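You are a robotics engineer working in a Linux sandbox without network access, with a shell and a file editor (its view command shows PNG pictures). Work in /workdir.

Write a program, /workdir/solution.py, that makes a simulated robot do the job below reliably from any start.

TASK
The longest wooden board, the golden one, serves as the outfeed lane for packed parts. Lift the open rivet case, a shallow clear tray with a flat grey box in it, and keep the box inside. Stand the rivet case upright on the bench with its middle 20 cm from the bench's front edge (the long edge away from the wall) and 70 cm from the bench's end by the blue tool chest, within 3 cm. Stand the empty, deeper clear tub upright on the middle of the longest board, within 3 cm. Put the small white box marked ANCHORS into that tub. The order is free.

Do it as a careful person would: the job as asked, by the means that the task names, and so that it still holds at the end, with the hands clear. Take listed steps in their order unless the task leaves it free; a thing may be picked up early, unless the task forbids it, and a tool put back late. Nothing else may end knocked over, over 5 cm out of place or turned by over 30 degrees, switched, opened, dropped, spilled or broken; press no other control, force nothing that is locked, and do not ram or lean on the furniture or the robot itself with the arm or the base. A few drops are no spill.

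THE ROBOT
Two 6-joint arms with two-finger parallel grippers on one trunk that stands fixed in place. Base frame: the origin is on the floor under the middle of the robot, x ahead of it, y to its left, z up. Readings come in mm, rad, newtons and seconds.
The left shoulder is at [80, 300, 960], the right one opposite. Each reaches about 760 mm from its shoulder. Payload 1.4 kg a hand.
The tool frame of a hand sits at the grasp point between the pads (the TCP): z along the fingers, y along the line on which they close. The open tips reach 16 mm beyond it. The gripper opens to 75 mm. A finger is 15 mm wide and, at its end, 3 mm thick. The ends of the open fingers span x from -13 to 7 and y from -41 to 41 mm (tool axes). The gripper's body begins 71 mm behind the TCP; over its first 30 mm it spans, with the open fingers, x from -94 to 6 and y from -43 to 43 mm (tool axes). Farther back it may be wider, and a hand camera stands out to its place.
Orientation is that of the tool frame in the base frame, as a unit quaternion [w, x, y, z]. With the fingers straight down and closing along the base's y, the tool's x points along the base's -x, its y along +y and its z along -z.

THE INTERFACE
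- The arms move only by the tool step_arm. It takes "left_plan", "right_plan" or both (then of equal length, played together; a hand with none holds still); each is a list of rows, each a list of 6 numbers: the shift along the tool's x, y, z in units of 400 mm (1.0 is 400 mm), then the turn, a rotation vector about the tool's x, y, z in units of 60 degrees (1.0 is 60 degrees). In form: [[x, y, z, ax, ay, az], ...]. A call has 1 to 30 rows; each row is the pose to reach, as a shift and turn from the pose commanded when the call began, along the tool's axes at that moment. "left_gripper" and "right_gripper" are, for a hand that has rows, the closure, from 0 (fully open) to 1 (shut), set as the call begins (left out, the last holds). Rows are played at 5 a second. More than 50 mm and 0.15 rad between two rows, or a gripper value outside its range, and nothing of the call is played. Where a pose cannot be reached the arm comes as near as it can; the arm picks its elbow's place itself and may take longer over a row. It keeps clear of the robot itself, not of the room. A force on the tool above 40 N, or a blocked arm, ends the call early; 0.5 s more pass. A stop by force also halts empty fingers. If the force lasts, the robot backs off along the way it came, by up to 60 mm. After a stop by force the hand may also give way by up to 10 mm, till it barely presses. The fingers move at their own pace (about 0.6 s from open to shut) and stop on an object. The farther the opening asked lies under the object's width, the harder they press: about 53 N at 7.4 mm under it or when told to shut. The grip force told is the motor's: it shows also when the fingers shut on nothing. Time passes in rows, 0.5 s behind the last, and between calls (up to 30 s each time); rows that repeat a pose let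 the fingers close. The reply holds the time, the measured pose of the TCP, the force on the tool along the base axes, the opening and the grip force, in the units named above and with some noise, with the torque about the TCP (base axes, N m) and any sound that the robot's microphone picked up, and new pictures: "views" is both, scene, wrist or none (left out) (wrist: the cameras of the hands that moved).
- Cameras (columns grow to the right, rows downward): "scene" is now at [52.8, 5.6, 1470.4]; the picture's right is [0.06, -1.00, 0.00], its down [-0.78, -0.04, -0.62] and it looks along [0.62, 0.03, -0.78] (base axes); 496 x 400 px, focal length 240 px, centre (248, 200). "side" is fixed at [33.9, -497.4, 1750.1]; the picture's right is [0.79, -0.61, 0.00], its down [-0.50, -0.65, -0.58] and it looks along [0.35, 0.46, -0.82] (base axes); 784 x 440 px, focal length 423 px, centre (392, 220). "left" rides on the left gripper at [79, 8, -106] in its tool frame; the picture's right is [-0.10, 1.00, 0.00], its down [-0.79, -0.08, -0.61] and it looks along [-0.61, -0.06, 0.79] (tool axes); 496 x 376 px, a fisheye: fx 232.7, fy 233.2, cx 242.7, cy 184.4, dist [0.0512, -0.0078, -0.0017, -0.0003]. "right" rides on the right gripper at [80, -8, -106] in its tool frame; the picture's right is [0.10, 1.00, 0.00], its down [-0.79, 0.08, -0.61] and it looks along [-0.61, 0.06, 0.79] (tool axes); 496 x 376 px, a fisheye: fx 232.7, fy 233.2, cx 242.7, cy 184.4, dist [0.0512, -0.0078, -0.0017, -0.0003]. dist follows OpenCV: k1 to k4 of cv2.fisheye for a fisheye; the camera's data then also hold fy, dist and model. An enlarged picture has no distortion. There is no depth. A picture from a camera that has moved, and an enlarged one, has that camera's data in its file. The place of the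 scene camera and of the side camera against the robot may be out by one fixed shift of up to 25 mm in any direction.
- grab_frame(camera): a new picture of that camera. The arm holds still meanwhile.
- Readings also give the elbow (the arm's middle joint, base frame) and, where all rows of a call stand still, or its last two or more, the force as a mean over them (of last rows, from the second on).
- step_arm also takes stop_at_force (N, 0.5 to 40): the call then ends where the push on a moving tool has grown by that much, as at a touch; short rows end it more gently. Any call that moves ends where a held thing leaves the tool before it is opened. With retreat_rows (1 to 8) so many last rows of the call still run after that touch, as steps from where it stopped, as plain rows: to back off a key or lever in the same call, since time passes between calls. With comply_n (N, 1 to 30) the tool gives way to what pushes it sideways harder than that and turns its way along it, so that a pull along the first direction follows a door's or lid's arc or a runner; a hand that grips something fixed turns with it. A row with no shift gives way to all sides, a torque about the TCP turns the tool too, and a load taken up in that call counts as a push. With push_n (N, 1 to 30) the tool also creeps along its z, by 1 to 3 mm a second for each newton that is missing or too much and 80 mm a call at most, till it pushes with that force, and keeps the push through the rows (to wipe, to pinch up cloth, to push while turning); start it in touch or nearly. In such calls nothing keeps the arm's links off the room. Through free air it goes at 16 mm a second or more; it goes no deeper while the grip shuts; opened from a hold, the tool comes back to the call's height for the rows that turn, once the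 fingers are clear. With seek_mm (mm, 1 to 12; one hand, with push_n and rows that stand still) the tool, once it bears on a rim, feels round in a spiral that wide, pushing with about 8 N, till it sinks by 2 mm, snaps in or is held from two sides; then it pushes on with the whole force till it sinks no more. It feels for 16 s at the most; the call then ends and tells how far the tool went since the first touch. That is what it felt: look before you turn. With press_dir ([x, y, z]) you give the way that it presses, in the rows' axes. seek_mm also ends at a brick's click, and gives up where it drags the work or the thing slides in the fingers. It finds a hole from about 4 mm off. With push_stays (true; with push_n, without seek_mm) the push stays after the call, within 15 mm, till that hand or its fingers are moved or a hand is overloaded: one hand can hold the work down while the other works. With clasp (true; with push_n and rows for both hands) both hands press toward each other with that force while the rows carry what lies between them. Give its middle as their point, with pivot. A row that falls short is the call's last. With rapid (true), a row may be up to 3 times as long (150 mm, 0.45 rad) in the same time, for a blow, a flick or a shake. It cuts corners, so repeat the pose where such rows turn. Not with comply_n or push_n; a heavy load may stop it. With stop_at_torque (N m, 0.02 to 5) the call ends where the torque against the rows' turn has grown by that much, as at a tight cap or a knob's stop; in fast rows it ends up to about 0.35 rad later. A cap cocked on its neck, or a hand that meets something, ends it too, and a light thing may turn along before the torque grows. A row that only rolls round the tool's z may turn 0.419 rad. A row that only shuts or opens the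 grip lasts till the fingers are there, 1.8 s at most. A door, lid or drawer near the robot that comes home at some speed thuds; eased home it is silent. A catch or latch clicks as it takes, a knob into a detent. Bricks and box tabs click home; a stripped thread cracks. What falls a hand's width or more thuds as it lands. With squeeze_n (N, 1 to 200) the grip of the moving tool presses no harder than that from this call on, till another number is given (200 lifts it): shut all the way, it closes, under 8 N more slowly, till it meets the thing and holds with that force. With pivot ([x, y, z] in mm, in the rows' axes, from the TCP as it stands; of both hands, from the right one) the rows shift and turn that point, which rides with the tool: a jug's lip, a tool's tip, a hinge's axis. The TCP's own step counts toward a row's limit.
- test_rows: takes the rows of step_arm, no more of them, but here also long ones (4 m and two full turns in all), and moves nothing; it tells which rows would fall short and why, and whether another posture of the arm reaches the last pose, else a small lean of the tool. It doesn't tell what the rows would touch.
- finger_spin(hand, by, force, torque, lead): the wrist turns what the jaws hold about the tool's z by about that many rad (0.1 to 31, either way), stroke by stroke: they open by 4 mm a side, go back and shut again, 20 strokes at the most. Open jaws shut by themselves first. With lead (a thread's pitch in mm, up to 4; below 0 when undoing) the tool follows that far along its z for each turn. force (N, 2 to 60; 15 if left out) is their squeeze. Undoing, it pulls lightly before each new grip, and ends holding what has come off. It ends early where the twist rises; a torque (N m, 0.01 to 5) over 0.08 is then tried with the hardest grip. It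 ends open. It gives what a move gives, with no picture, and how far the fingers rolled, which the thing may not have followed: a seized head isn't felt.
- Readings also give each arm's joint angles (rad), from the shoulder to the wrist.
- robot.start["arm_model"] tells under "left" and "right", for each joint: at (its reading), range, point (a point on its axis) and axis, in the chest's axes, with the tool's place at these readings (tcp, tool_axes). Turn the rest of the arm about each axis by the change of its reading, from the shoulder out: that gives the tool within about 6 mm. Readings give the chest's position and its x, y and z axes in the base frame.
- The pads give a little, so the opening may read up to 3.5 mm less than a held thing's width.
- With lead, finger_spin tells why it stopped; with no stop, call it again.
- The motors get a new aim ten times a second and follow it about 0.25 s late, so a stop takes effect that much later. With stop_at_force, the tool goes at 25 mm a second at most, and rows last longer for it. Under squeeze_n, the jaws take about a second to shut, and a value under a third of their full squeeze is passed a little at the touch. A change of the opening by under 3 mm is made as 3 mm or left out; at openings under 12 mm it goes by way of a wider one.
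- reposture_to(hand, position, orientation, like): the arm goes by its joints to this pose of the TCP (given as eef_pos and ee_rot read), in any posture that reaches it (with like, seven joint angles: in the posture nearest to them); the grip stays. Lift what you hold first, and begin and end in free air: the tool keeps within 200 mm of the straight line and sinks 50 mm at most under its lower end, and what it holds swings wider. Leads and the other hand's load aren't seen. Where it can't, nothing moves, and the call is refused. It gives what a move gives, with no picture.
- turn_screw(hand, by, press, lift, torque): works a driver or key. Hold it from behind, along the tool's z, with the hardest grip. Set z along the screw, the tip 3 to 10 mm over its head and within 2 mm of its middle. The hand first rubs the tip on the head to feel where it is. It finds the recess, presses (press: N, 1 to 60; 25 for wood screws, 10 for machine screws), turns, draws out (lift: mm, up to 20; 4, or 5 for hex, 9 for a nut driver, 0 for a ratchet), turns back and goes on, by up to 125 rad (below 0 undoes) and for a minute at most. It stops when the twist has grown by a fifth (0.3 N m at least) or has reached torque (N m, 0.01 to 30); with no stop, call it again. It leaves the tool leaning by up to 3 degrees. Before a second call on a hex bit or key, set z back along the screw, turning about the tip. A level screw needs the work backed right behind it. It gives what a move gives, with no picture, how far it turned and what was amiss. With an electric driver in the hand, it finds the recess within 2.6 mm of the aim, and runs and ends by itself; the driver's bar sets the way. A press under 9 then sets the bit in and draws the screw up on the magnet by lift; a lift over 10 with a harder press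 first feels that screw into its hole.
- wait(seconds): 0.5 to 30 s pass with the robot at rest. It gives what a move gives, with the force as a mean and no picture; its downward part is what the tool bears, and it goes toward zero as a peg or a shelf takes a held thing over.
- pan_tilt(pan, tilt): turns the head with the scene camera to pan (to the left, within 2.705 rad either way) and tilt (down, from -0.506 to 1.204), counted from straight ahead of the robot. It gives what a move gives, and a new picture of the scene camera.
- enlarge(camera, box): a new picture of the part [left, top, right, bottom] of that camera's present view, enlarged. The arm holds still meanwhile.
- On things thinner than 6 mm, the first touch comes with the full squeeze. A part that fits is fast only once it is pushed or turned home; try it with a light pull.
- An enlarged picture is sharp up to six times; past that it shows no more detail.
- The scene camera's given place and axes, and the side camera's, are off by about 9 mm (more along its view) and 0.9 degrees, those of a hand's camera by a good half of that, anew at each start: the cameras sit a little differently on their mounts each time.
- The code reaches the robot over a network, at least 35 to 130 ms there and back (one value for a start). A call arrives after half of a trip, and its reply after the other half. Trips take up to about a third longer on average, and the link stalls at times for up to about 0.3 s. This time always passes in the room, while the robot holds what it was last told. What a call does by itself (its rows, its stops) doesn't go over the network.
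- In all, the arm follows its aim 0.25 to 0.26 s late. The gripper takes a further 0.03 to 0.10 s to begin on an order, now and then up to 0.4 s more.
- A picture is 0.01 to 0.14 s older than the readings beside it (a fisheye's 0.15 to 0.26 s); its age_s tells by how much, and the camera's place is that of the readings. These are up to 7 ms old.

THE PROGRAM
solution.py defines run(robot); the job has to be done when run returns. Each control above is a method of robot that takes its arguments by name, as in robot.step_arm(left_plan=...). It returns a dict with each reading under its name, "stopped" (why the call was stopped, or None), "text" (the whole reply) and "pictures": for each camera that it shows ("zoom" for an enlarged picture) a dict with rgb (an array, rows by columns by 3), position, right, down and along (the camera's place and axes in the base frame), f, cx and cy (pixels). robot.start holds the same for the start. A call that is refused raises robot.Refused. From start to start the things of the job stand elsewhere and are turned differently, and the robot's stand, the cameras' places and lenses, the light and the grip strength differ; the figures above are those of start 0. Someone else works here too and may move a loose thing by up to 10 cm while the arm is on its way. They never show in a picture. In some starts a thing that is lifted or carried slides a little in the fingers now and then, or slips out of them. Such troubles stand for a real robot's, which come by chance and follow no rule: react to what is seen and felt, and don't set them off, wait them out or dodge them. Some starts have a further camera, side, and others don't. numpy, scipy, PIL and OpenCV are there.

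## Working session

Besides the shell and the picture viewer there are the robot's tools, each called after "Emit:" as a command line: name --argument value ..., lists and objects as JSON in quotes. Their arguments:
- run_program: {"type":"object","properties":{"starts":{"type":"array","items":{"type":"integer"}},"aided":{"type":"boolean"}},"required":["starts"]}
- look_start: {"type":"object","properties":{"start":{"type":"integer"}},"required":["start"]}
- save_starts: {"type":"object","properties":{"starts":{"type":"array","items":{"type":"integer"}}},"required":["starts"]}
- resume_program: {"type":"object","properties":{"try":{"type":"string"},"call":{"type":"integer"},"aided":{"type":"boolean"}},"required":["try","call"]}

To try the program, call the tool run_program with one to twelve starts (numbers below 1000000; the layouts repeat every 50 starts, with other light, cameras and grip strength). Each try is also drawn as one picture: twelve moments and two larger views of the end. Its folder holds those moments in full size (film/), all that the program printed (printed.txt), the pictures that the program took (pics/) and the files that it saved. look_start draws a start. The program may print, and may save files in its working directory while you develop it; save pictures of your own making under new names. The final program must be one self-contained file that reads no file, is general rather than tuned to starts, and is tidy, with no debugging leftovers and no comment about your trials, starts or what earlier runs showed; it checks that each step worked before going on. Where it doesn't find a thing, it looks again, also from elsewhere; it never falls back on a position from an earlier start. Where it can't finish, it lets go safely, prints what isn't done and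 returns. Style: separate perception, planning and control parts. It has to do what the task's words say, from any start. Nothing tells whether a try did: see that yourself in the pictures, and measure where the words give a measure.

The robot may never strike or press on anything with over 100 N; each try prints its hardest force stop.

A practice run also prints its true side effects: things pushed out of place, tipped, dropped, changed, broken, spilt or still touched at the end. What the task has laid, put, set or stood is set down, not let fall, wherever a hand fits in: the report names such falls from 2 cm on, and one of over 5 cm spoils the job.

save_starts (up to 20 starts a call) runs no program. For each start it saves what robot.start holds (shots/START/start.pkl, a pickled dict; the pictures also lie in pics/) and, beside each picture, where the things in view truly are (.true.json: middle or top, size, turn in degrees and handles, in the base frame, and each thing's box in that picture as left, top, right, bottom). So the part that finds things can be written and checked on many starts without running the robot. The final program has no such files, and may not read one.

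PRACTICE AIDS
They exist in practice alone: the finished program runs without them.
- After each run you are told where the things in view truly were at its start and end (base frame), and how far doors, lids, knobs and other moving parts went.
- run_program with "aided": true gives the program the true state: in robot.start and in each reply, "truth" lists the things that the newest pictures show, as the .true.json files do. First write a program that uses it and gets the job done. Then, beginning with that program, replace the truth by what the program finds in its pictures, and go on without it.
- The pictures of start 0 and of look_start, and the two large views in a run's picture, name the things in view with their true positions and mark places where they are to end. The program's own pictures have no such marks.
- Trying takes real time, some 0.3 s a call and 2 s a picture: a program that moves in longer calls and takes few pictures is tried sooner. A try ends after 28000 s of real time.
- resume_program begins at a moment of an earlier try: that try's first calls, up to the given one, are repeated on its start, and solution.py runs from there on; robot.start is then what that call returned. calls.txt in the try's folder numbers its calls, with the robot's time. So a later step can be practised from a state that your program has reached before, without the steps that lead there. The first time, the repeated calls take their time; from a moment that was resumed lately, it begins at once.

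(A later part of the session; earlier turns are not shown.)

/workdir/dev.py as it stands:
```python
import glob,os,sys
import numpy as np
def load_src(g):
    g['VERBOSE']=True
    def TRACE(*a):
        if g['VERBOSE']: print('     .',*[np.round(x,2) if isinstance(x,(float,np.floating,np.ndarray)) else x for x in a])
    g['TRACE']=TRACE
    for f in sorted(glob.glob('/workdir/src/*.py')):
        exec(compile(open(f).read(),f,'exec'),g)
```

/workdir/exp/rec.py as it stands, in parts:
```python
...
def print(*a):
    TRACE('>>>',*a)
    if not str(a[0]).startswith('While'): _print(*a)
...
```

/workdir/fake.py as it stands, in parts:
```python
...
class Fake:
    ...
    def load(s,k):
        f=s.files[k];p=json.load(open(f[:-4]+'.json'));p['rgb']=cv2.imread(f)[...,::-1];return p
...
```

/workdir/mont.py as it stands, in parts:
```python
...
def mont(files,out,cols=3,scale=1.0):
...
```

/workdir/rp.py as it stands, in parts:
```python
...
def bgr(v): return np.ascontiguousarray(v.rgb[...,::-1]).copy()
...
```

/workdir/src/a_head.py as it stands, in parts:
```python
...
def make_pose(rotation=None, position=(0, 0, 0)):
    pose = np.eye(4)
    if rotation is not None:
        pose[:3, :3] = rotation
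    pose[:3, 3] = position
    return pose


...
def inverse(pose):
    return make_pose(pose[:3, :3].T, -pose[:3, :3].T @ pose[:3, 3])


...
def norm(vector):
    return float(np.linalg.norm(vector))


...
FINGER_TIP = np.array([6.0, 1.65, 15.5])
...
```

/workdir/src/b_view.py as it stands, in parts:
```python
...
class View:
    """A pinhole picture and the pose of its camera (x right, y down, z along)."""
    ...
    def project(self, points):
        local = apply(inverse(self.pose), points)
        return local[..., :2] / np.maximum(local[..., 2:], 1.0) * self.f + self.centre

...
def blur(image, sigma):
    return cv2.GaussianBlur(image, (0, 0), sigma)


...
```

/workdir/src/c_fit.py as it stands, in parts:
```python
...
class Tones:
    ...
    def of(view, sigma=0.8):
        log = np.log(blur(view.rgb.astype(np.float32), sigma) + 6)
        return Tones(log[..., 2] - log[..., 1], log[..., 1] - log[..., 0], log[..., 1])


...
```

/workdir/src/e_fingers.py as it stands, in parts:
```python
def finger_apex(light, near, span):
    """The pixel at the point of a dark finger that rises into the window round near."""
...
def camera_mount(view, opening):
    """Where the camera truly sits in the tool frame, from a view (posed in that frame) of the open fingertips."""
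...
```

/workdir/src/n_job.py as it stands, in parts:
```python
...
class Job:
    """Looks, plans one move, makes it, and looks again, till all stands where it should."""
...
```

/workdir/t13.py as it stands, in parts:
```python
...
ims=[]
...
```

```bash
cd /workdir && cat src/n_job.py
```

```text
@dataclass
class Hold:
    """A move under way: the hand's pose in the frame of what it holds, and for a printed box the first view of it."""
    move: Move
    local: np.ndarray
    first_sight: tuple = None

    @property
    def thing(self):
        return Thing(self.move.thing.shape, self.move.arm.pose @ inverse(self.local))


class Job:
    """Looks, plans one move, makes it, and looks again, till all stands where it should."""
    PANS = (0.2, -0.1, 0.5, -0.5)
    WIDE, TIPS = [63, 0, 423, 240], [153, 120, 333, 220]
    STRETCH = 5
    MAX_MOVES = 18

    def __init__(self, robot):
        self.head = Head(robot)
        self.arms = [Arm(robot, side) for side in ("left", "right")]
        self.bench = self.speckles = self.planner = None
        self.things, self.alarms = {}, []

    # ---- getting to know the place

    def chart_bench(self, pan):
        """Finds the board and the bench's edges with the head turned this way; tells whether all of them showed."""
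        board = spot_board(self.head.overview(pan), ROUGH_BENCH_HEIGHT)
        if board is None:
            return False
        view = self.head.scan([board[:3, 3] + [x, y, 0] for x in (-280, 110) for y in (-260, 260)], 1000)
        correction, fit = level_on_board(view, board)
        front = find_front_edge(replace(view, pose=correction @ view.pose), fit.pose)
        TRACE('level', fit.support, np.degrees(turn_vector(correction)), fit.pose[:3, 3])
        if front is None or fit.support < 0.5 or norm(turn_vector(correction)) > 0.07:
            return False
        self.head.correct(correction)
        end = next(filter(None, (find_bench_end(self.head.look(other), front) for other in (pan, 0.7, -0.7))), None)
        if end is None:
            return False
        self.bench, self.pan = Bench(front, *end, Thing(BOARD, fit.pose)), pan
        area = self.area(0)
        self.speckles = SpeckleMap(self.bench.z, area.min(0)[:2], area.max(0)[:2])
        return True

    def area(self, spare):
        """The corners of the part of the bench on which the job is done."""
        middles = self.bench.board.pose[:3, 3], self.bench.spot(CASE_FROM_FRONT, CASE_FROM_END)
        board, goal = apply(inverse(self.bench.front), middles)[:, 1]
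        sides = min(board - 330, goal - 240) - spare, max(board + 330, goal + 240) + spare
        return apply(self.bench.front, [[x, y, 0] for x in (-25, self.bench.strip + 50 + spare) for y in sides])

    def follow_board(self, view):
        """Notes where a sharp view shows the board: near where it was last, or else wherever an overview has it."""
        board = self.bench.board
        fit = fit_board(view, board.pose, ON_PLANE)
        if fit.support < 0.7:
            fit = max(fit, refind_board(self.head.overview(self.pan), view, self.bench.z), key=lambda each: each.support)
        TRACE('board', fit.support, difference(fit.pose, board.pose))
        if fit.support > 0.45:
            board.pose = fit.pose

    def take_in(self, view):
        """Notes the missing things that a view shows; tells whether all are known now."""
        self.things = Finder(view, self.bench, self.things).find_all()
        return len(self.things) == 4

    def survey(self):
        """Finds the things anew; for missing ones it looks round with the head turned, and then from the hands."""
        self.things = {}
        self.head.look(self.pan)
        view = self.head.scan(self.area(0), 1000)
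        self.follow_board(view)
        complete = self.take_in(view)
        self.speckles.add(view, Backdrop.of(view, self.bench, self.things.values()))
        for pan in (self.pan - 0.5, self.pan + 0.5):
            if not complete:
                self.head.look(pan)
                complete = self.take_in(self.head.scan(self.area(200), 1000))
        for arm in self.arms:
            if not complete and arm.sightings:
                complete = self.tour(arm, self.take_in)
        NOTE('survey', things={k: (t.shape.height, t.pose) for k, t in self.things.items()}, board=self.bench.board.pose, front=self.bench.front, mount=self.head.mount)

    def tour(self, arm, is_enough):
        """Takes a hand to lookouts over bare bench, till it gets a view that is enough; tells whether it did."""
        stations = []
        for along in np.arange(-300, 301, 40):
            spot = apply(self.bench.front, [35, apply(inverse(self.bench.front), arm.kinematics.base)[1] + along, 120])
            poses = [hand_pose(spot, yaw_of(self.bench.front), tilt) for tilt in np.radians(np.arange(18, 44, 3))]
            pose = next((pose for pose, room in zip(poses, arm.solve(poses)[1]) if room > 0.1), None)
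            if pose is not None:
                ground = spot + lattice((0, -120, 0), (220, 120, 0), 20)
                stations.append((self.speckles.share_known(ground) - abs(along) / 3000, pose))
        enough = False
        with suppress(Trouble):
            for count, (_, pose) in enumerate(sorted(stations, key=lambda station: -station[0])[::2]):
                arm.swing(arm.solve([pose])[0][0]) if count else arm.come_to(pose, FULL_OPENING)
                if arm.mount is None:
                    arm.mount = camera_mount(arm.picture(self.TIPS), arm.opening)
                if arm.mount is not None:
                    view, _, located = self.look(arm)
                    enough = located and is_enough(view)
                if enough:
                    break
        arm.withdraw()
        return enough

    # ---- watching

    def with_held(self, held):
        """All things, with the one in the hand where it is now."""
        return list((Planner.after(self.things, held.shape.name, held.pose) if held else self.things).values())

    def look(self, arm, held=None):
        """A view from the hand and its backdrop; the hand's place is corrected by it if the bench shows."""
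        view = replace(without_hand(arm.picture(self.WIDE), arm.opening), pose=arm.pose @ arm.mount)
        things = self.with_held(held)
        pose = self.speckles.locate(view, Backdrop.of(view, self.bench, things), bool(arm.sightings))
        before = arm.pose
        if pose is not None:
            arm.learn(pose @ inverse(arm.mount))
            view = replace(view, pose=pose)
        NOTE('look', side=arm.side, mount=arm.mount, pose=view.pose, before=before, hand=arm.pose, opening=arm.opening, found=pose is not None, held=held and (held.shape.name, held.pose))
        TRACE('look', difference(arm.pose, before) * [1, 1, 1, 57, 57, 57])
        return view, Backdrop.of(view, self.bench, things), pose is not None

    def check_there(self, view, backdrop, thing):
        """Raises an alarm if the thing seems gone, but not twice for a place where a survey has found it again."""
        if has_left(view, backdrop, thing) and all(norm(thing.middle - place) > 6 for place in self.alarms):
            self.alarms.append(thing.middle)
            raise Trouble(f"the {thing.shape.name} has been moved")

    def check_unmoved(self, but=None):
        """Makes sure by the head camera that all is still where the last survey found it."""
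        view = self.head.look(self.pan)
        backdrop = Backdrop.of(view, self.bench, self.things.values())
        for thing in (self.bench.board, *self.things.values()):
            if thing is self.bench.board or not (but and thing.overlaps(but)):
                self.check_there(view, backdrop, thing)

    def sight(self, arm, thing, held=None):
        """The thing's pose as the hand camera sees it; if too little bench shows, the hand is placed by the thing."""
        view, backdrop, located = self.look(arm, held=held)
        others = [other for other in self.with_held(held) if not other.overlaps(thing)]
        lean = 0.03 * (located and thing.leans)
        freedom = [4, 4, 4 * (thing.leans or not located), lean, lean, 0.03]
        unhidden = clear_of(view, backdrop, others + [held] * bool(held))
        fit = fit_outline(unhidden, backdrop.grey, thing.shape, thing.pose, freedom, (12, 7, 3, 3))
        TRACE('sight', fit.support, fit.seen, difference(fit.pose, thing.pose) * [1, 1, 1, 57, 57, 57])
        NOTE('sight', name=thing.shape.name, prior=thing.pose, pose=fit.pose, support=fit.support, seen=fit.seen)
        pose = fit.pose if fit.support > 0.5 else thing.pose
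        self.check_there(view, backdrop, Thing(thing.shape, pose))
        if located:
            return pose
        arm.anchor(thing.pose @ inverse(pose) @ arm.pose)
        return thing.pose

    def check_hold(self, hold):
        """Makes sure that the thing is in the hand, and notes how it sits there now."""
        arm, shape = hold.move.arm, hold.move.thing.shape
        if not arm.squeezes or abs(arm.opening + 1 - hold.move.grasp.width) > 4:
            raise Trouble(f"the {arm.side} hand does not hold what it should")
        view, backdrop, _ = self.look(arm, held=hold.thing)
        to_tool = inverse(arm.pose)
        view, expected = replace(view, pose=arm.mount), Thing(shape, inverse(hold.local))
        if hold.first_sight:
            pose = follow_print(hold.first_sight[0], view, hold.first_sight[1])
        else:
            others = [Thing(other.shape, to_tool @ other.pose) for other in self.with_held(hold.thing)
                      if not other.overlaps(hold.thing)]
            pose = find_in_hand(view, backdrop, expected, others, -to_tool[:3, 2])
        TRACE('in hand', pose is not None and np.r_[arm.pose[:3, :3] @ difference(pose, expected.pose)[:3], difference(pose, expected.pose)[3:] * 57])
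        NOTE('inhand', name=shape.name, prior=expected.pose, pose=pose, hand=arm.pose)
        hold.local = hold.local if pose is None else inverse(pose)
        if shape.name == BOX.name and not hold.first_sight:
            hold.first_sight = view, Thing(shape, inverse(hold.local))

    # ---- handling

    def take(self, move):
        """Closes the hand on the thing."""
        arm, grasp, thing = move.arm, move.grasp, move.thing
        entry = raised(grasp.local, grasp.entry)
        arm.come_to(thing.pose @ entry @ Planner.HOVER, grasp.opening)
        self.check_unmoved()
        pose = self.sight(arm, thing)
        side_play = np.clip((grasp.opening - grasp.width) / 6 - 0.2, 0.6, 2.0)
        for _ in range(3):
            arm.glide(pose @ entry)
            self.check_unmoved()
            pose = self.sight(arm, Thing(thing.shape, pose))
            arm.settle(pose @ entry, (3, side_play, 5))
            TRACE('settled', arm.miss(pose @ entry))
            if arm.lower(pose @ grasp.local) < 6:
                arm.grip(0)
                TRACE('grip', arm.opening, arm.miss(pose @ grasp.local))
                NOTE('grip')
                local, across = inverse(pose) @ arm.pose, grasp.local[:3, 1]
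                return Hold(move, shifted(local, across * (across @ (grasp.local[:3, 3] - local[:3, 3]))))
        raise Trouble(f"the fingers do not get down round the {thing.shape.name}")

    def carry(self, hold):
        """Takes the thing to above its goal in short stretches, with a look after each."""
        move = hold.move
        self.check_hold(hold)
        move.arm.glide(move.path[0] @ hold.local, step=6)
        move.arm.settle(move.path[0] @ hold.local, (8, 8, 5))
        stops = [0, *range(len(move.path) - 1, 1, -self.STRETCH)[::-1], len(move.path) - 1]
        for start, end in zip(stops, stops[1:]):
            self.check_hold(hold)
            self.check_unmoved(but=move.thing)
            if end > start:
                move.arm.glide(*(pose @ hold.local for pose in move.path[start:end + 1]), step=20)

    def set_down(self, hold):
        arm, goal = hold.move.arm, hold.move.goal
        arm.settle(hold.move.path[-1] @ hold.local, (4, 4, 12))
        if arm.lower(raised(goal, -2) @ hold.local) > 24:
            raise Trouble(f"the {hold.thing.shape.name} does not go down at its place")

    def put_into(self, hold, holder):
        """Lowers the thing into a holder, opens a little, and feels that the rising fingers are free of both."""
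        arm, grasp = hold.move.arm, hold.move.grasp
        higher = 0
        for _ in range(4):
            seen = Thing(holder.shape, self.sight(arm, holder, hold.thing))
            motion = seen.pose @ inverse(holder.pose)
            above = motion @ hold.move.path[-1] @ hold.local
            arm.settle(above, (2, 1.5, 8))
            TRACE('settled', arm.miss(above))
            release = self.planner.release_pose(arm, seen, motion @ hold.move.goal, hold.local, grasp.release)
            if arm.lower(raised(release, higher)) < 8:
                arm.grip(grasp.release)
                NOTE('released')
                TRACE('released', arm.opening, hold.thing.pose[2, 3] - holder.pose[2, 3] - 4)
                arm.lift(20)
                arm.grip(grasp.width - 14)
                if not arm.squeezes:
                    return
                hold.first_sight, higher = None, higher + 4
            arm.glide(above, step=6)
            self.check_hold(hold)
        raise Trouble(f"the {hold.thing.shape.name} does not go into the {holder.shape.name}")

    def put_back(self, hold):
        """Returns the load to where it was taken from or, if that fails, lowers it till it rests on something."""
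        arm, path = hold.move.arm, hold.move.path
        here = int(np.argmin([norm((pose - hold.thing.pose)[:2, 3]) for pose in path]))
        try:
            arm.glide(*(pose @ hold.local for pose in path[here::-1]), step=15)
            arm.lower(hold.move.thing.pose @ hold.local)
        except Trouble:
            height = hold.thing.vertices[:, 2].min() - self.bench.level(hold.thing.middle)
            if arm.squeezes and height > 10:
                arm.lower(raised(arm.pose, -height))

    def let_go(self, arm, grasp):
        """Opens the hand if it holds something, and takes it up and away."""
        for _ in range(2):
            if arm.squeezes:
                with suppress(Trouble):
                    arm.grip(max(grasp.release, arm.opening + 4))
        NOTE('released')
        arm.sag = np.zeros(6)
        with suppress(Trouble):
            arm.lift(grasp.entry)
        with suppress(Trouble):
            arm.glide(arm.pose @ Planner.HOVER, step=15)
        arm.withdraw()

    def make(self, move):
        """Makes one move; whatever goes wrong, the load is set back down before the hand opens."""
        hold = None
        holders = [other for other in self.things.values()
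                   if other is not move.thing and other.shape.wall and other.spans(move.goal[:3, 3])]
        try:
            hold = self.take(move)
            self.carry(hold)
            self.put_into(hold, holders[0]) if holders else self.set_down(hold)
        except Exception as trouble:
            print(f"While moving the {move.thing.shape.name}: {trouble}.")
            self.planner.failed.append((move.thing.shape.name, move.arm.side, move.thing.pose @ move.grasp.local))
            if hold and move.arm.squeezes:
                with suppress(Trouble):
                    self.put_back(hold)
        self.let_go(move.arm, move.grasp)

    # ---- the whole job

    def left_to_do(self):
        """The names of the things that are not where they should be, in the order in which to see to them."""
        def stands_at(name, spot, in_depth, along):
            if name not in self.things or self.things[name].leans:
                return False
            miss = (self.things[name].pose[:3, 3] - spot) @ self.bench.front[:3, :3]
            return norm(miss / [in_depth, along, in_depth]) < 1

        def lies_in(name, holder):
            return name in self.things and holder in self.things and self.things[holder].holds(self.things[name])

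        done = {RIVETS.name: lies_in(RIVETS.name, CASE.name),
                CASE.name: stands_at(CASE.name, self.bench.spot(CASE_FROM_FRONT, CASE_FROM_END), 22, 15),
                TUB.name: stands_at(TUB.name, apply(self.bench.board.pose, [0, 0, BOARD.height]), 26, 22),
                BOX.name: lies_in(BOX.name, TUB.name)}
        return [name for name, is_done in done.items() if not is_done]

    def next_move(self):
        left = self.left_to_do()
        ready = {RIVETS.name: CASE.name in self.things, BOX.name: TUB.name not in left}
        names = [name for name in left if name in self.things and ready.get(name, True)]
        return next(filter(None, (self.planner.next_move(self.things, name) for name in names)), None)

    def prepare(self):
        """Charts the bench, and learns how each hand camera sits and where each hand truly is."""
        for arm in self.arms:
            arm.rise()
            arm.stow()
        if not any(self.chart_bench(pan) for pan in self.PANS):
            raise Trouble("the golden board or the bench's edges are not in sight")
        self.survey()
        calibrated = [arm for arm in self.arms if self.tour(arm, lambda view: True)]
        self.planner = Planner(calibrated, self.bench, self.speckles)

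    def run(self):
        self.prepare()
        if len(self.things) < 4:
            self.survey()
        stuck = False
        for _ in range(self.MAX_MOVES):
            move = self.next_move()
            if move:
                SAY(move)
                self.make(move)
            elif stuck or not self.left_to_do():
                break
            stuck = move is None
            self.survey()


def run(robot):
    job = Job(robot)
    try:
        job.run()
    except Exception as trouble:
        print(f"Stopped: {trouble}.")
    left = job.left_to_do() if job.bench else [CASE.name, TUB.name, BOX.name]
    print("Not in place: " + ", ".join(left) + "." if left else "All is in place.")
```

```bash
cd /workdir && cat runs/020_start58/calls.txt | cut -c1-110 | sed -n 1,70p; cat mont.py; cat t41.py; cat t42.py; cat t43.py
```

```text
1 2.6 s step_arm
2 7.9 s step_arm
3 10.5 s step_arm
4 14.6 s step_arm
5 16.1 s pan_tilt
6 16.3 s enlarge
7 16.4 s enlarge
8 16.6 s enlarge
9 16.7 s enlarge
10 18.6 s pan_tilt
11 18.8 s enlarge
12 18.9 s enlarge
13 19.6 s enlarge
14 19.8 s enlarge
15 19.9 s enlarge
16 20.1 s enlarge
17 21.7 s pan_tilt
18 23.4 s pan_tilt
19 25.1 s pan_tilt
20 25.2 s enlarge
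21 25.4 s enlarge
22 25.5 s enlarge
23 25.7 s enlarge
24 25.8 s enlarge
25 26.0 s enlarge
26 27.3 s pan_tilt
27 27.5 s enlarge
28 27.6 s enlarge
29 40.5 s step_arm
30 41.8 s step_arm
31 41.9 s enlarge
32 42.0 s enlarge
33 49.3 s step_arm
34 50.7 s step_arm
35 57.4 s step_arm
36 60.0 s step_arm
37 60.2 s enlarge
38 62.2 s step_arm
39 62.4 s enlarge
40 64.4 s step_arm
41 64.6 s enlarge
42 67.1 s step_arm
43 67.2 s enlarge
44 68.9 s step_arm
45 69.0 s enlarge
46 71.1 s step_arm
47 71.2 s enlarge
48 71.4 s enlarge
49 73.7 s step_arm
50 73.8 s enlarge
51 76.2 s step_arm
52 76.3 s enlarge
53 81.8 s step_arm
import cv2,numpy as np,sys
def mont(files,out,cols=3,scale=1.0):
    ims=[cv2.imread(f) if isinstance(f,str) else f for f in files]
    ims=[cv2.resize(i,None,fx=scale,fy=scale,interpolation=cv2.INTER_CUBIC) for i in ims]
    h=max(i.shape[0] for i in ims);w=max(i.shape[1] for i in ims)
    rows=(len(ims)+cols-1)//cols
    M=np.zeros((rows*h,cols*w,3),np.uint8)
    for k,i in enumerate(ims):
        if isinstance(files[k],str): cv2.putText(i,files[k].split('/')[-1][:-4],(3,14),0,.5,(0,255,255),1)
        M[k//cols*h:k//cols*h+i.shape[0],k%cols*w:k%cols*w+i.shape[1]]=i
    cv2.imwrite(out,M)
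if __name__=='__main__':
    mont(sys.argv[4:],sys.argv[1],int(sys.argv[2]),float(sys.argv[3]))
from rp import *
import rp,pickle;rp.VERBOSE=False
D=pickle.load(open('boards.pkl','rb'))
for k,(sc,tiles,c) in sorted(D.items()):
    ov=View.of(sc);v=stitch([View.of(p) for p in tiles]);b=spot_board(ov,930)
    if b is None: print(k,None);continue
    cor,f=level_on_board(v,b)
    print(k,np.rint(b[:3,3]-c+[0,0,9]).astype(int),'sup %.2f lean %.1f'%(f.support,np.degrees(norm(turn_vector(cor)))),np.rint(f.pose[:3,3]-c+[0,0,9]).astype(int))
from rp import *
import rp,pickle
LOG=[];rp.TRACE=lambda *a:LOG.append(a)
D=pickle.load(open('boards.pkl','rb'))
for k,(sc,tiles,c) in sorted(D.items()):
    LOG.clear();ov=View.of(sc);t0=time.time();b=spot_board(ov,930)
    print(k,' | '.join('%.2f %.2f %+4.0f'%(a[2],a[3],a[4]-920) for a in LOG),'->',b is not None and round(b[2,3]-920),'%.1fs'%(time.time()-t0))
from rp import *
import rp,pickle
D=pickle.load(open('boards.pkl','rb'));ims=[]
for k,(sc,tiles,c) in sorted(D.items()):
    v=View.of(sc);t=Tones.of(v,0.6);chart=Chart(v,flat_pose(0,0,930,0),(250,-650),(1000,650),5)
    blue,green=chart.draw(t.blue),chart.draw(t.green);wood=chart.valid&(blue<-0.12)&(green<-0.05)
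    m=(np.abs(chart.points[...,0]-c[0])<40)&(chart.points[...,1]-c[1]<-40)&(chart.points[...,1]-c[1]>-115)
    rgb=chart.draw(v.rgb)
    print(k,'wood b %.2f g %.2f  board db %.2f dg %.2f  red %d sat %.2f'%(np.median(blue[wood]),np.median(green[wood]),np.median(blue[m])-np.median(blue[wood]),np.median(green[m])-np.median(green[wood]),np.median(rgb[wood][:,0]),(rgb[wood][:,0]>250).mean()),end='\n' if len(ims)%2 else '   ||  ')
    golden=np.clip((np.median(blue[wood])-blue-0.04)/0.1,0,1)*(green>np.median(green[wood])-0.06)*chart.valid
    ims.append((k,np.hstack([rgb[...,::-1],gray(golden)])))
cv2.imwrite('view/pm.png',cv2.resize(np.hstack([i for k,i in ims if k in(58,55)]),None,fx=1.5,fy=1.5))
```

```bash
cd /workdir && python3 -c "
from PIL import Image
fs=['007_scene','028_scene','035_zoom','042_zoom','044_zoom','049_zoom','055_zoom','057_zoom','060_zoom']
W=Image.new('RGB',(1500,1200))
for i,f in enumerate(fs):
    im=Image.open('runs/020_start58/pics/%s.png'%f).convert('RGB'); print(f,im.size); im.thumbnail((500,400)); W.paste(im,((i%3)*500,(i//3)*400))
W.save('view/a.png')"
```

```text
007_scene (496, 400)
028_scene (496, 400)
035_zoom (496, 496)
042_zoom (496, 496)
044_zoom (496, 496)
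049_zoom (496, 496)
055_zoom (496, 496)
057_zoom (496, 496)
060_zoom (496, 496)
```

View /workdir/view/a.png

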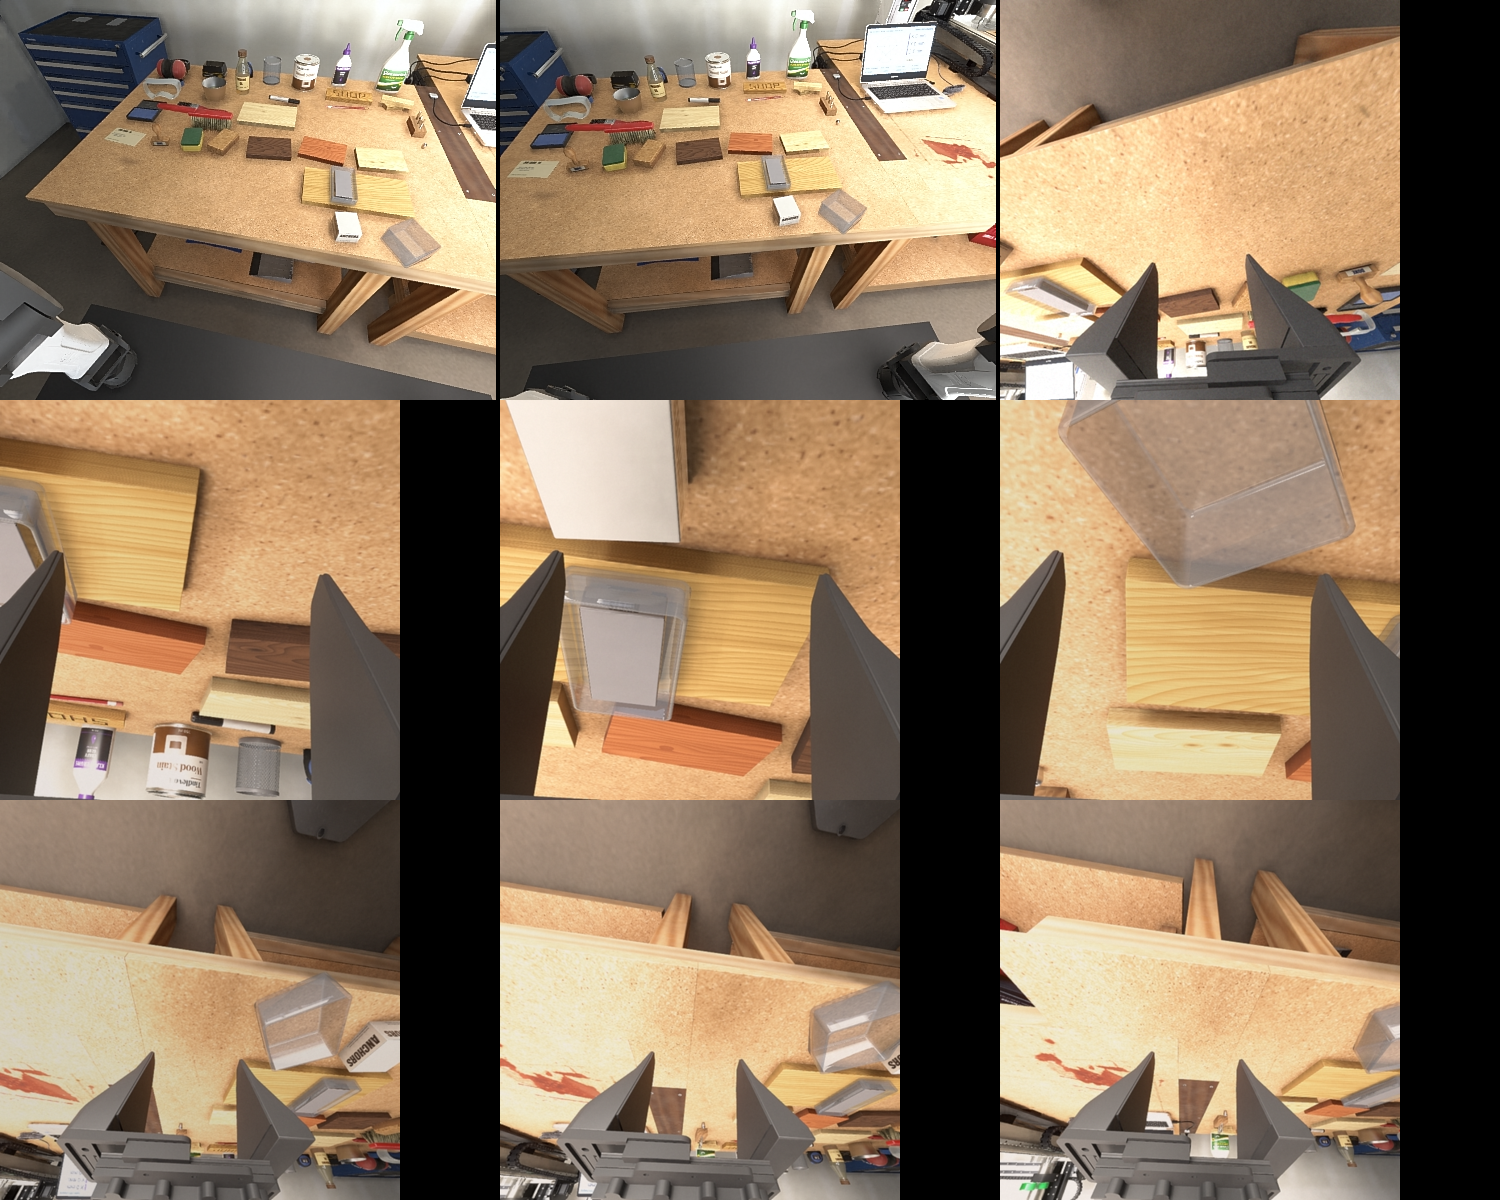

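```bash
cd /workdir && cat rp.py; cat fake.py | head -60
```

```text
"""replay helper: yields state at each note"""
import dev,lg,sys,time
from mont import mont
dev.load_src(globals())
np.set_printoptions(precision=2,suppress=True,linewidth=250,sign=' ')
SH={s.name:s for s in (CASE,TUB,BOX,RIVETS)}
def shape_of(name,h):
    return SH[name] if SH[name].height==h else [s for s in BOX_ON_A_SIDE if s.height==h][0]
class S: pass
def walk(run):
    L=lg.load(run);st=S();st.n=0;st.truth={};st.tiles=[];st.things={};st.bench=None
    for e in L[0:]:
        st.e=e;st.tag=e[0]
        if not e[0].startswith('note'):
            st.n+=e[0]!='start'
            for t in e[2].get('truth') or []: st.truth[t['name']]=t
            if e[0]=='enlarge':
                st.pic=e[2]['pictures']['zoom']
                if e[1]['camera']=='scene': st.tiles.append(st.pic)
            if e[0]=='pan_tilt': st.scene=e[2]['pictures']['scene'];st.tiles=[]
        elif e[0]=='note:survey':
            k=e[1];st.things={n:Thing(shape_of(n,h),p) for n,(h,p) in k['things'].items()}
            st.bench=Bench(k['front'],None,None,Thing(BOARD,k['board']));st.hmount=k.get('mount',np.eye(4))
        elif e[0]=='note:look':
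            k=st.lk=e[1]
            st.view=replace(without_hand(replace(View.of(st.pic),pose=k['mount']),k['opening']),pose=k['pose'])
            st.held=k['held'] and Thing(st.things[k['held'][0]].shape,k['held'][1])
            st.all=list((Planner.after(st.things,st.held.shape.name,st.held.pose) if st.held else st.things).values())
        yield st
def headview(st,pic=None):
    v=View.of(pic or st.scene);return replace(v,pose=v.pose@st.hmount)
def scanview(st): return stitch([headview(st,p) for p in st.tiles])
def bgr(v): return np.ascontiguousarray(v.rgb[...,::-1]).copy()
def gray(f): return cv2.cvtColor(np.clip(f*255,0,255).astype(np.uint8),cv2.COLOR_GRAY2BGR)
def draw(im,v,t,c=(0,0,255)):
    cv2.polylines(im,[cv2.convexHull(np.rint(v.project(t.vertices)).astype(np.int32))],True,c,1);return im
"""replay the pictures of an unaided run through the current sources"""
import dev,sys,glob,json,pickle,os
dev.load_src(globals())
np.set_printoptions(precision=2,suppress=True,linewidth=200)
def NOTE(*a,**k): pass
def SAY(m): print('>>>',m.thing.shape.name,m.arm.side,round(m.cost,1))
class Done(BaseException): pass
class Fake:
    class Refused(Exception): pass
    def __init__(s,run,ref):
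        log=pickle.load(open(f'runs/{ref}/log.pkl','rb'));s.start=log[0][2];s.state={k:v for k,v in s.start.items() if k not in('pictures','truth')}
        s.mounts={};last=s.start
        for tag,kw,r in log:
            if tag=='step_arm': last=r
            if tag=='enlarge' and kw['camera']!='scene':
                s.mounts[kw['camera'],tuple(kw['box'])]=inverse(s.pose_of(last,kw['camera']))@View.of(r['pictures']['zoom']).pose
        s.files=[f for f in sorted(glob.glob(f'runs/{run}/pics/*.png')) if not os.path.basename(f).startswith('000')];s.k=0
        s.cmd={side:s.pose_of(s.start,side) for side in('left','right')};s.width=None
    @staticmethod
    def pose_of(r,side):
        w,x,y,z=r[side+'_ee_rot'];return make_pose(Rotation.from_quat([x,y,z,w]).as_matrix(),r[side+'_eef_pos'])
    def put(s,side,p):
        x,y,z,w=Rotation.from_matrix(p[:3,:3]).as_quat();s.state[side+'_ee_rot']=[w,x,y,z];s.state[side+'_eef_pos']=list(p[:3,3])
    def load(s,k):
        f=s.files[k];p=json.load(open(f[:-4]+'.json'));p['rgb']=cv2.imread(f)[...,::-1];return p
    def pic(s,kind):
        if s.k>=len(s.files) or kind not in s.files[s.k]: print('DIVERGED at',s.files[s.k:s.k+1]);raise Done()
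        s.k+=1;s.name=os.path.basename(s.files[s.k-1]);return s.load(s.k-1)
    def pan_tilt(s,**k): return {'pictures':{'scene':s.pic('scene')}}
    def enlarge(s,camera,box):
        p=s.pic('zoom')
        if camera!='scene':
            if VERBOSE: print(s.name)
            s.put(camera,View.of(p).pose@inverse(s.mounts[camera,tuple(box)]));[a for a in s.job.arms if a.side==camera][0].reply=dict(s.state)
        return {'pictures':{'zoom':p}}
    def step_arm(s,**k):
        side='left' if 'left_plan' in k else 'right';row=np.array(k[side+'_plan'][-1])
        s.cmd[side]=s.cmd[side]@make_pose(turn(row[3:]*np.radians(60)),row[:3]*400);s.put(side,s.cmd[side])
        arm=[a for a in s.job.arms if a.side==side][0]
        s.put(side,arm.kinematics.forward(arm.kinematics.solve([s.cmd[side]])[0][0]-arm.sag))
        g=k.get(side+'_gripper')
        if g is not None:
            s.state[side+'_grip_width']=75*(1-g);s.state[side+'_grasp_force']=0
            if g==1:
                s.state[side+'_grip_width']=s.width-0.6;s.state[side+'_grasp_force']=50
                s.put(side,View.of(s.load(s.k)).pose@inverse(s.mounts[side,tuple(Job.WIDE)]))
        return dict(s.state,stopped=None,text='')
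def replay(run,ref,quiet_until=0):
    r=Fake(run,ref);job=r.job=Job(r)
    mk=job.make
    def make(m): r.width=m.grasp.width;mk(m)
    job.make=make
    ld=r.pic
    def pic(kind):
        global VERBOSE
        p=ld(kind);VERBOSE=int(r.name[:3])>=quiet_until;return p
    r.pic=pic
    try: job.run()
    except Done: pass
    return job,r
```

```bash
cd /workdir && cat > t44.py <<'E'
"""collect all TIPS pictures of logged runs"""
from rp import *
import glob,pickle,os
out={}
for d in sorted(glob.glob('runs/*/log.pkl')):
    run=d.split('/')[1]
    try: L=pickle.load(open(d,'rb'))
    except Exception as e: continue
    last=L[0][2];n=0
    for tag,kw,r in L:
        if tag.startswith('note') or tag=='start': continue
        n+=1
        if tag=='step_arm': last=r
        if tag=='enlarge' and kw['camera']!='scene' and list(kw['box'])==Job.TIPS:
            side=kw['camera'];w,x,y,z=last[side+'_ee_rot']
            m=make_pose(Rotation.from_quat([x,y,z,w]).as_matrix(),last[side+'_eef_pos'])
            p=r['pictures']['zoom'];v=View.of(p)
            out[run,n,side]=(v.rgb,inverse(m)@v.pose,v.f,v.centre,last[side+'_grip_width'])
pickle.dump(out,open('tips.pkl','wb'));print(len(out),len({k[0].split('start')[1] for k in out}))
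E
OMP_NUM_THREADS=1 python3 t44.py
cat > t45.py <<'E'
from rp import *
import pickle,rp
D=pickle.load(open('tips.pkl','rb'));bad=[]
for k,(rgb,pose,f,c,op) in D.items():
    v=View(rgb,pose,f,c,np.ones(rgb.shape[:2],np.uint8))
    m=camera_mount(v,op)
    if m is None: bad.append(k)
print(len(D),len(bad));print(bad)
E
OMP_NUM_THREADS=1 python3 t45.py
```

```text
Traceback (most recent call last):
  File "/workdir/t44.py", line 9, in <module>
    last=L[0][2];n=0
         ~~~~^^^
IndexError: tuple index out of range
Traceback (most recent call last):
  File "/workdir/t45.py", line 3, in <module>
    D=pickle.load(open('tips.pkl','rb'));bad=[]
                  ~~~~^^^^^^^^^^^^^^^^^
FileNotFoundError: [Errno 2] No such file or directory: 'tips.pkl'
```

```bash
cd /workdir && cat lg.py; sed -i 's/    last=L\[0\]\[2\];n=0/    if len(L[0])<3: continue\n    last=L[0][2];n=0/' t44.py; OMP_NUM_THREADS=1 python3 t44.py;OMP_NUM_THREADS=1 python3 t45.py; ls runs | tr '\n' ' '
```

```text
import pickle,cv2,numpy as np
def load(d): return pickle.load(open(f'runs/{d}/log.pkl','rb'))
def bgr(e,c='zoom'): return np.ascontiguousarray(e[3]['pictures'][c]['rgb'][...,::-1])
002_start1 003_start0 003_start2 004_start1 004_start10 004_start11 004_start13 004_start17 004_start3 004_start4 004_start5 004_start6 004_start8 005_start0 005_start15 006_start15 007_start0 007_start15 008_start1 008_start2 008_start3 008_start4 008_start5 008_start6 009_start1 009_start12 009_start14 009_start7 009_start8 009_start9 010_start1 010_start10 010_start12 010_start13 010_start14 010_start7 011_start11 011_start13 011_start16 011_start17 011_start18 011_start19 011_start8 011_start9 012_start1 012_start13 012_start16 012_start19 012_start8 012_start9 013_start0 013_start10 013_start12 013_start14 013_start15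 013_start17 013_start2 013_start3 013_start5 013_start7 014_start0 014_start15 014_start4 014_start6 015_start20 015_start21 015_start22 015_start23 015_start24 015_start25 015_start26 015_start27 015_start28 015_start29 016_start23 017_start23 018_start15 018_start17 018_start23 018_start24 018_start26 018_start5 018_start7 019_start50 019_start51 019_start54 019_start55 019_start56 019_start58 019_start59 019_start61 019_start63 019_start66 019_start68 019_start69 020_start100 020_start14 020_start19 020_start50 020_start55 020_start58 Traceback (most recent call last):
  File "/workdir/t44.py", line 11, in <module>
    for tag,kw,r in L:
        ^^^^^^^^
ValueError: too many values to unpack (expected 3)
Traceback (most recent call last):
  File "/workdir/t45.py", line 3, in <module>
    D=pickle.load(open('tips.pkl','rb'));bad=[]
                  ~~~~^^^^^^^^^^^^^^^^^
FileNotFoundError: [Errno 2] No such file or directory: 'tips.pkl'
```

```bash
cd /workdir && sed -i 's/    if len(L\[0\])<3: continue/    if len(L[0])!=3 or len(L[1])!=3: continue/' t44.py; OMP_NUM_THREADS=1 python3 t44.py;OMP_NUM_THREADS=1 python3 t45.py
```

```text
Traceback (most recent call last):
  File "/workdir/t44.py", line 9, in <module>
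    if len(L[0])!=3 or len(L[1])!=3: continue
                           ~^^^
IndexError: list index out of range
Traceback (most recent call last):
  File "/workdir/t45.py", line 3, in <module>
    D=pickle.load(open('tips.pkl','rb'));bad=[]
                  ~~~~^^^^^^^^^^^^^^^^^
FileNotFoundError: [Errno 2] No such file or directory: 'tips.pkl'
```

```bash
cd /workdir && sed -i 's/    if len(L\[0\])!=3 or len(L\[1\])!=3: continue/    if any(len(e)!=3 for e in L): continue/' t44.py; OMP_NUM_THREADS=1 python3 t44.py;OMP_NUM_THREADS=1 python3 t45.py
```

```text
204 36
204 19
[('008_start1', 25, 'right'), ('008_start6', 26, 'right'), ('009_start1', 20, 'left'), ('009_start1', 27, 'right'), ('009_start14', 23, 'right'), ('009_start14', 25, 'right'), ('011_start11', 26, 'right'), ('019_start55', 25, 'right'), ('019_start61', 26, 'right'), ('019_start63', 25, 'right'), ('020_start19', 29, 'left'), ('020_start19', 37, 'right'), ('020_start55', 24, 'left'), ('020_start55', 30, 'right'), ('020_start58', 37, 'right'), ('020_start58', 39, 'right'), ('020_start58', 41, 'right'), ('020_start58', 43, 'right'), ('020_start58', 45, 'right')]
```

```bash
cd /workdir && cat > t46.py <<'E'
from rp import *
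import pickle,rp
D=pickle.load(open('tips.pkl','rb'));ims=[]
for k,(rgb,pose,f,c,op) in D.items():
    view=View(rgb,pose,f,c,np.ones(rgb.shape[:2],np.uint8))
    if camera_mount(view,op) is not None: continue
    along = view.pose[:3, 2] * [1, 0, 1] / norm(view.pose[[0, 2], 2])
    axes = np.array([[0, 1, 0], np.cross(along, [0, 1, 0]), along]).T
    square = View(None, make_pose(axes, view.pose[:3, 3]), 1000.0, np.array([500.0, 300.0]), None)
    warp = square.lens @ axes.T @ view.pose[:3, :3] @ np.linalg.inv(view.lens)
    im=cv2.warpPerspective(bgr(view),warp,(1000,500),flags=cv2.INTER_CUBIC,borderMode=cv2.BORDER_REPLICATE)
    light = cv2.warpPerspective(blur(view.rgb[..., 0].astype(np.float32), 0.7), warp, (1000, 500),flags=cv2.INTER_CUBIC, borderMode=cv2.BORDER_REPLICATE)
    tips = np.array([(FINGER_TIP + [0, op / 2, 0]) * [1, side, 1] for side in (1, -1)])
    row=[]
    for near in square.project(tips):
        a=finger_apex(light,near+[0,15],115)
        left, top = np.maximum(np.rint(near+[0,15] - 115).astype(int), 0)
        w=im[top:top+230,left:left+230].copy()
        if a is not None: cv2.circle(w,tuple(np.rint(a-[left,top]).astype(int).tolist()),4,(0,255,0),1)
        else: cv2.putText(w,'NONE',(2,40),0,.6,(0,0,255),2)
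        row.append(cv2.resize(w,(230,230)))
    w=np.hstack(row);cv2.putText(w,str(k),(2,14),0,.5,(255,0,0),1);ims.append(w)
mont(ims,'view/a.png',4,1.0)
E
OMP_NUM_THREADS=1 python3 t46.py
```

```text
(no output)
```

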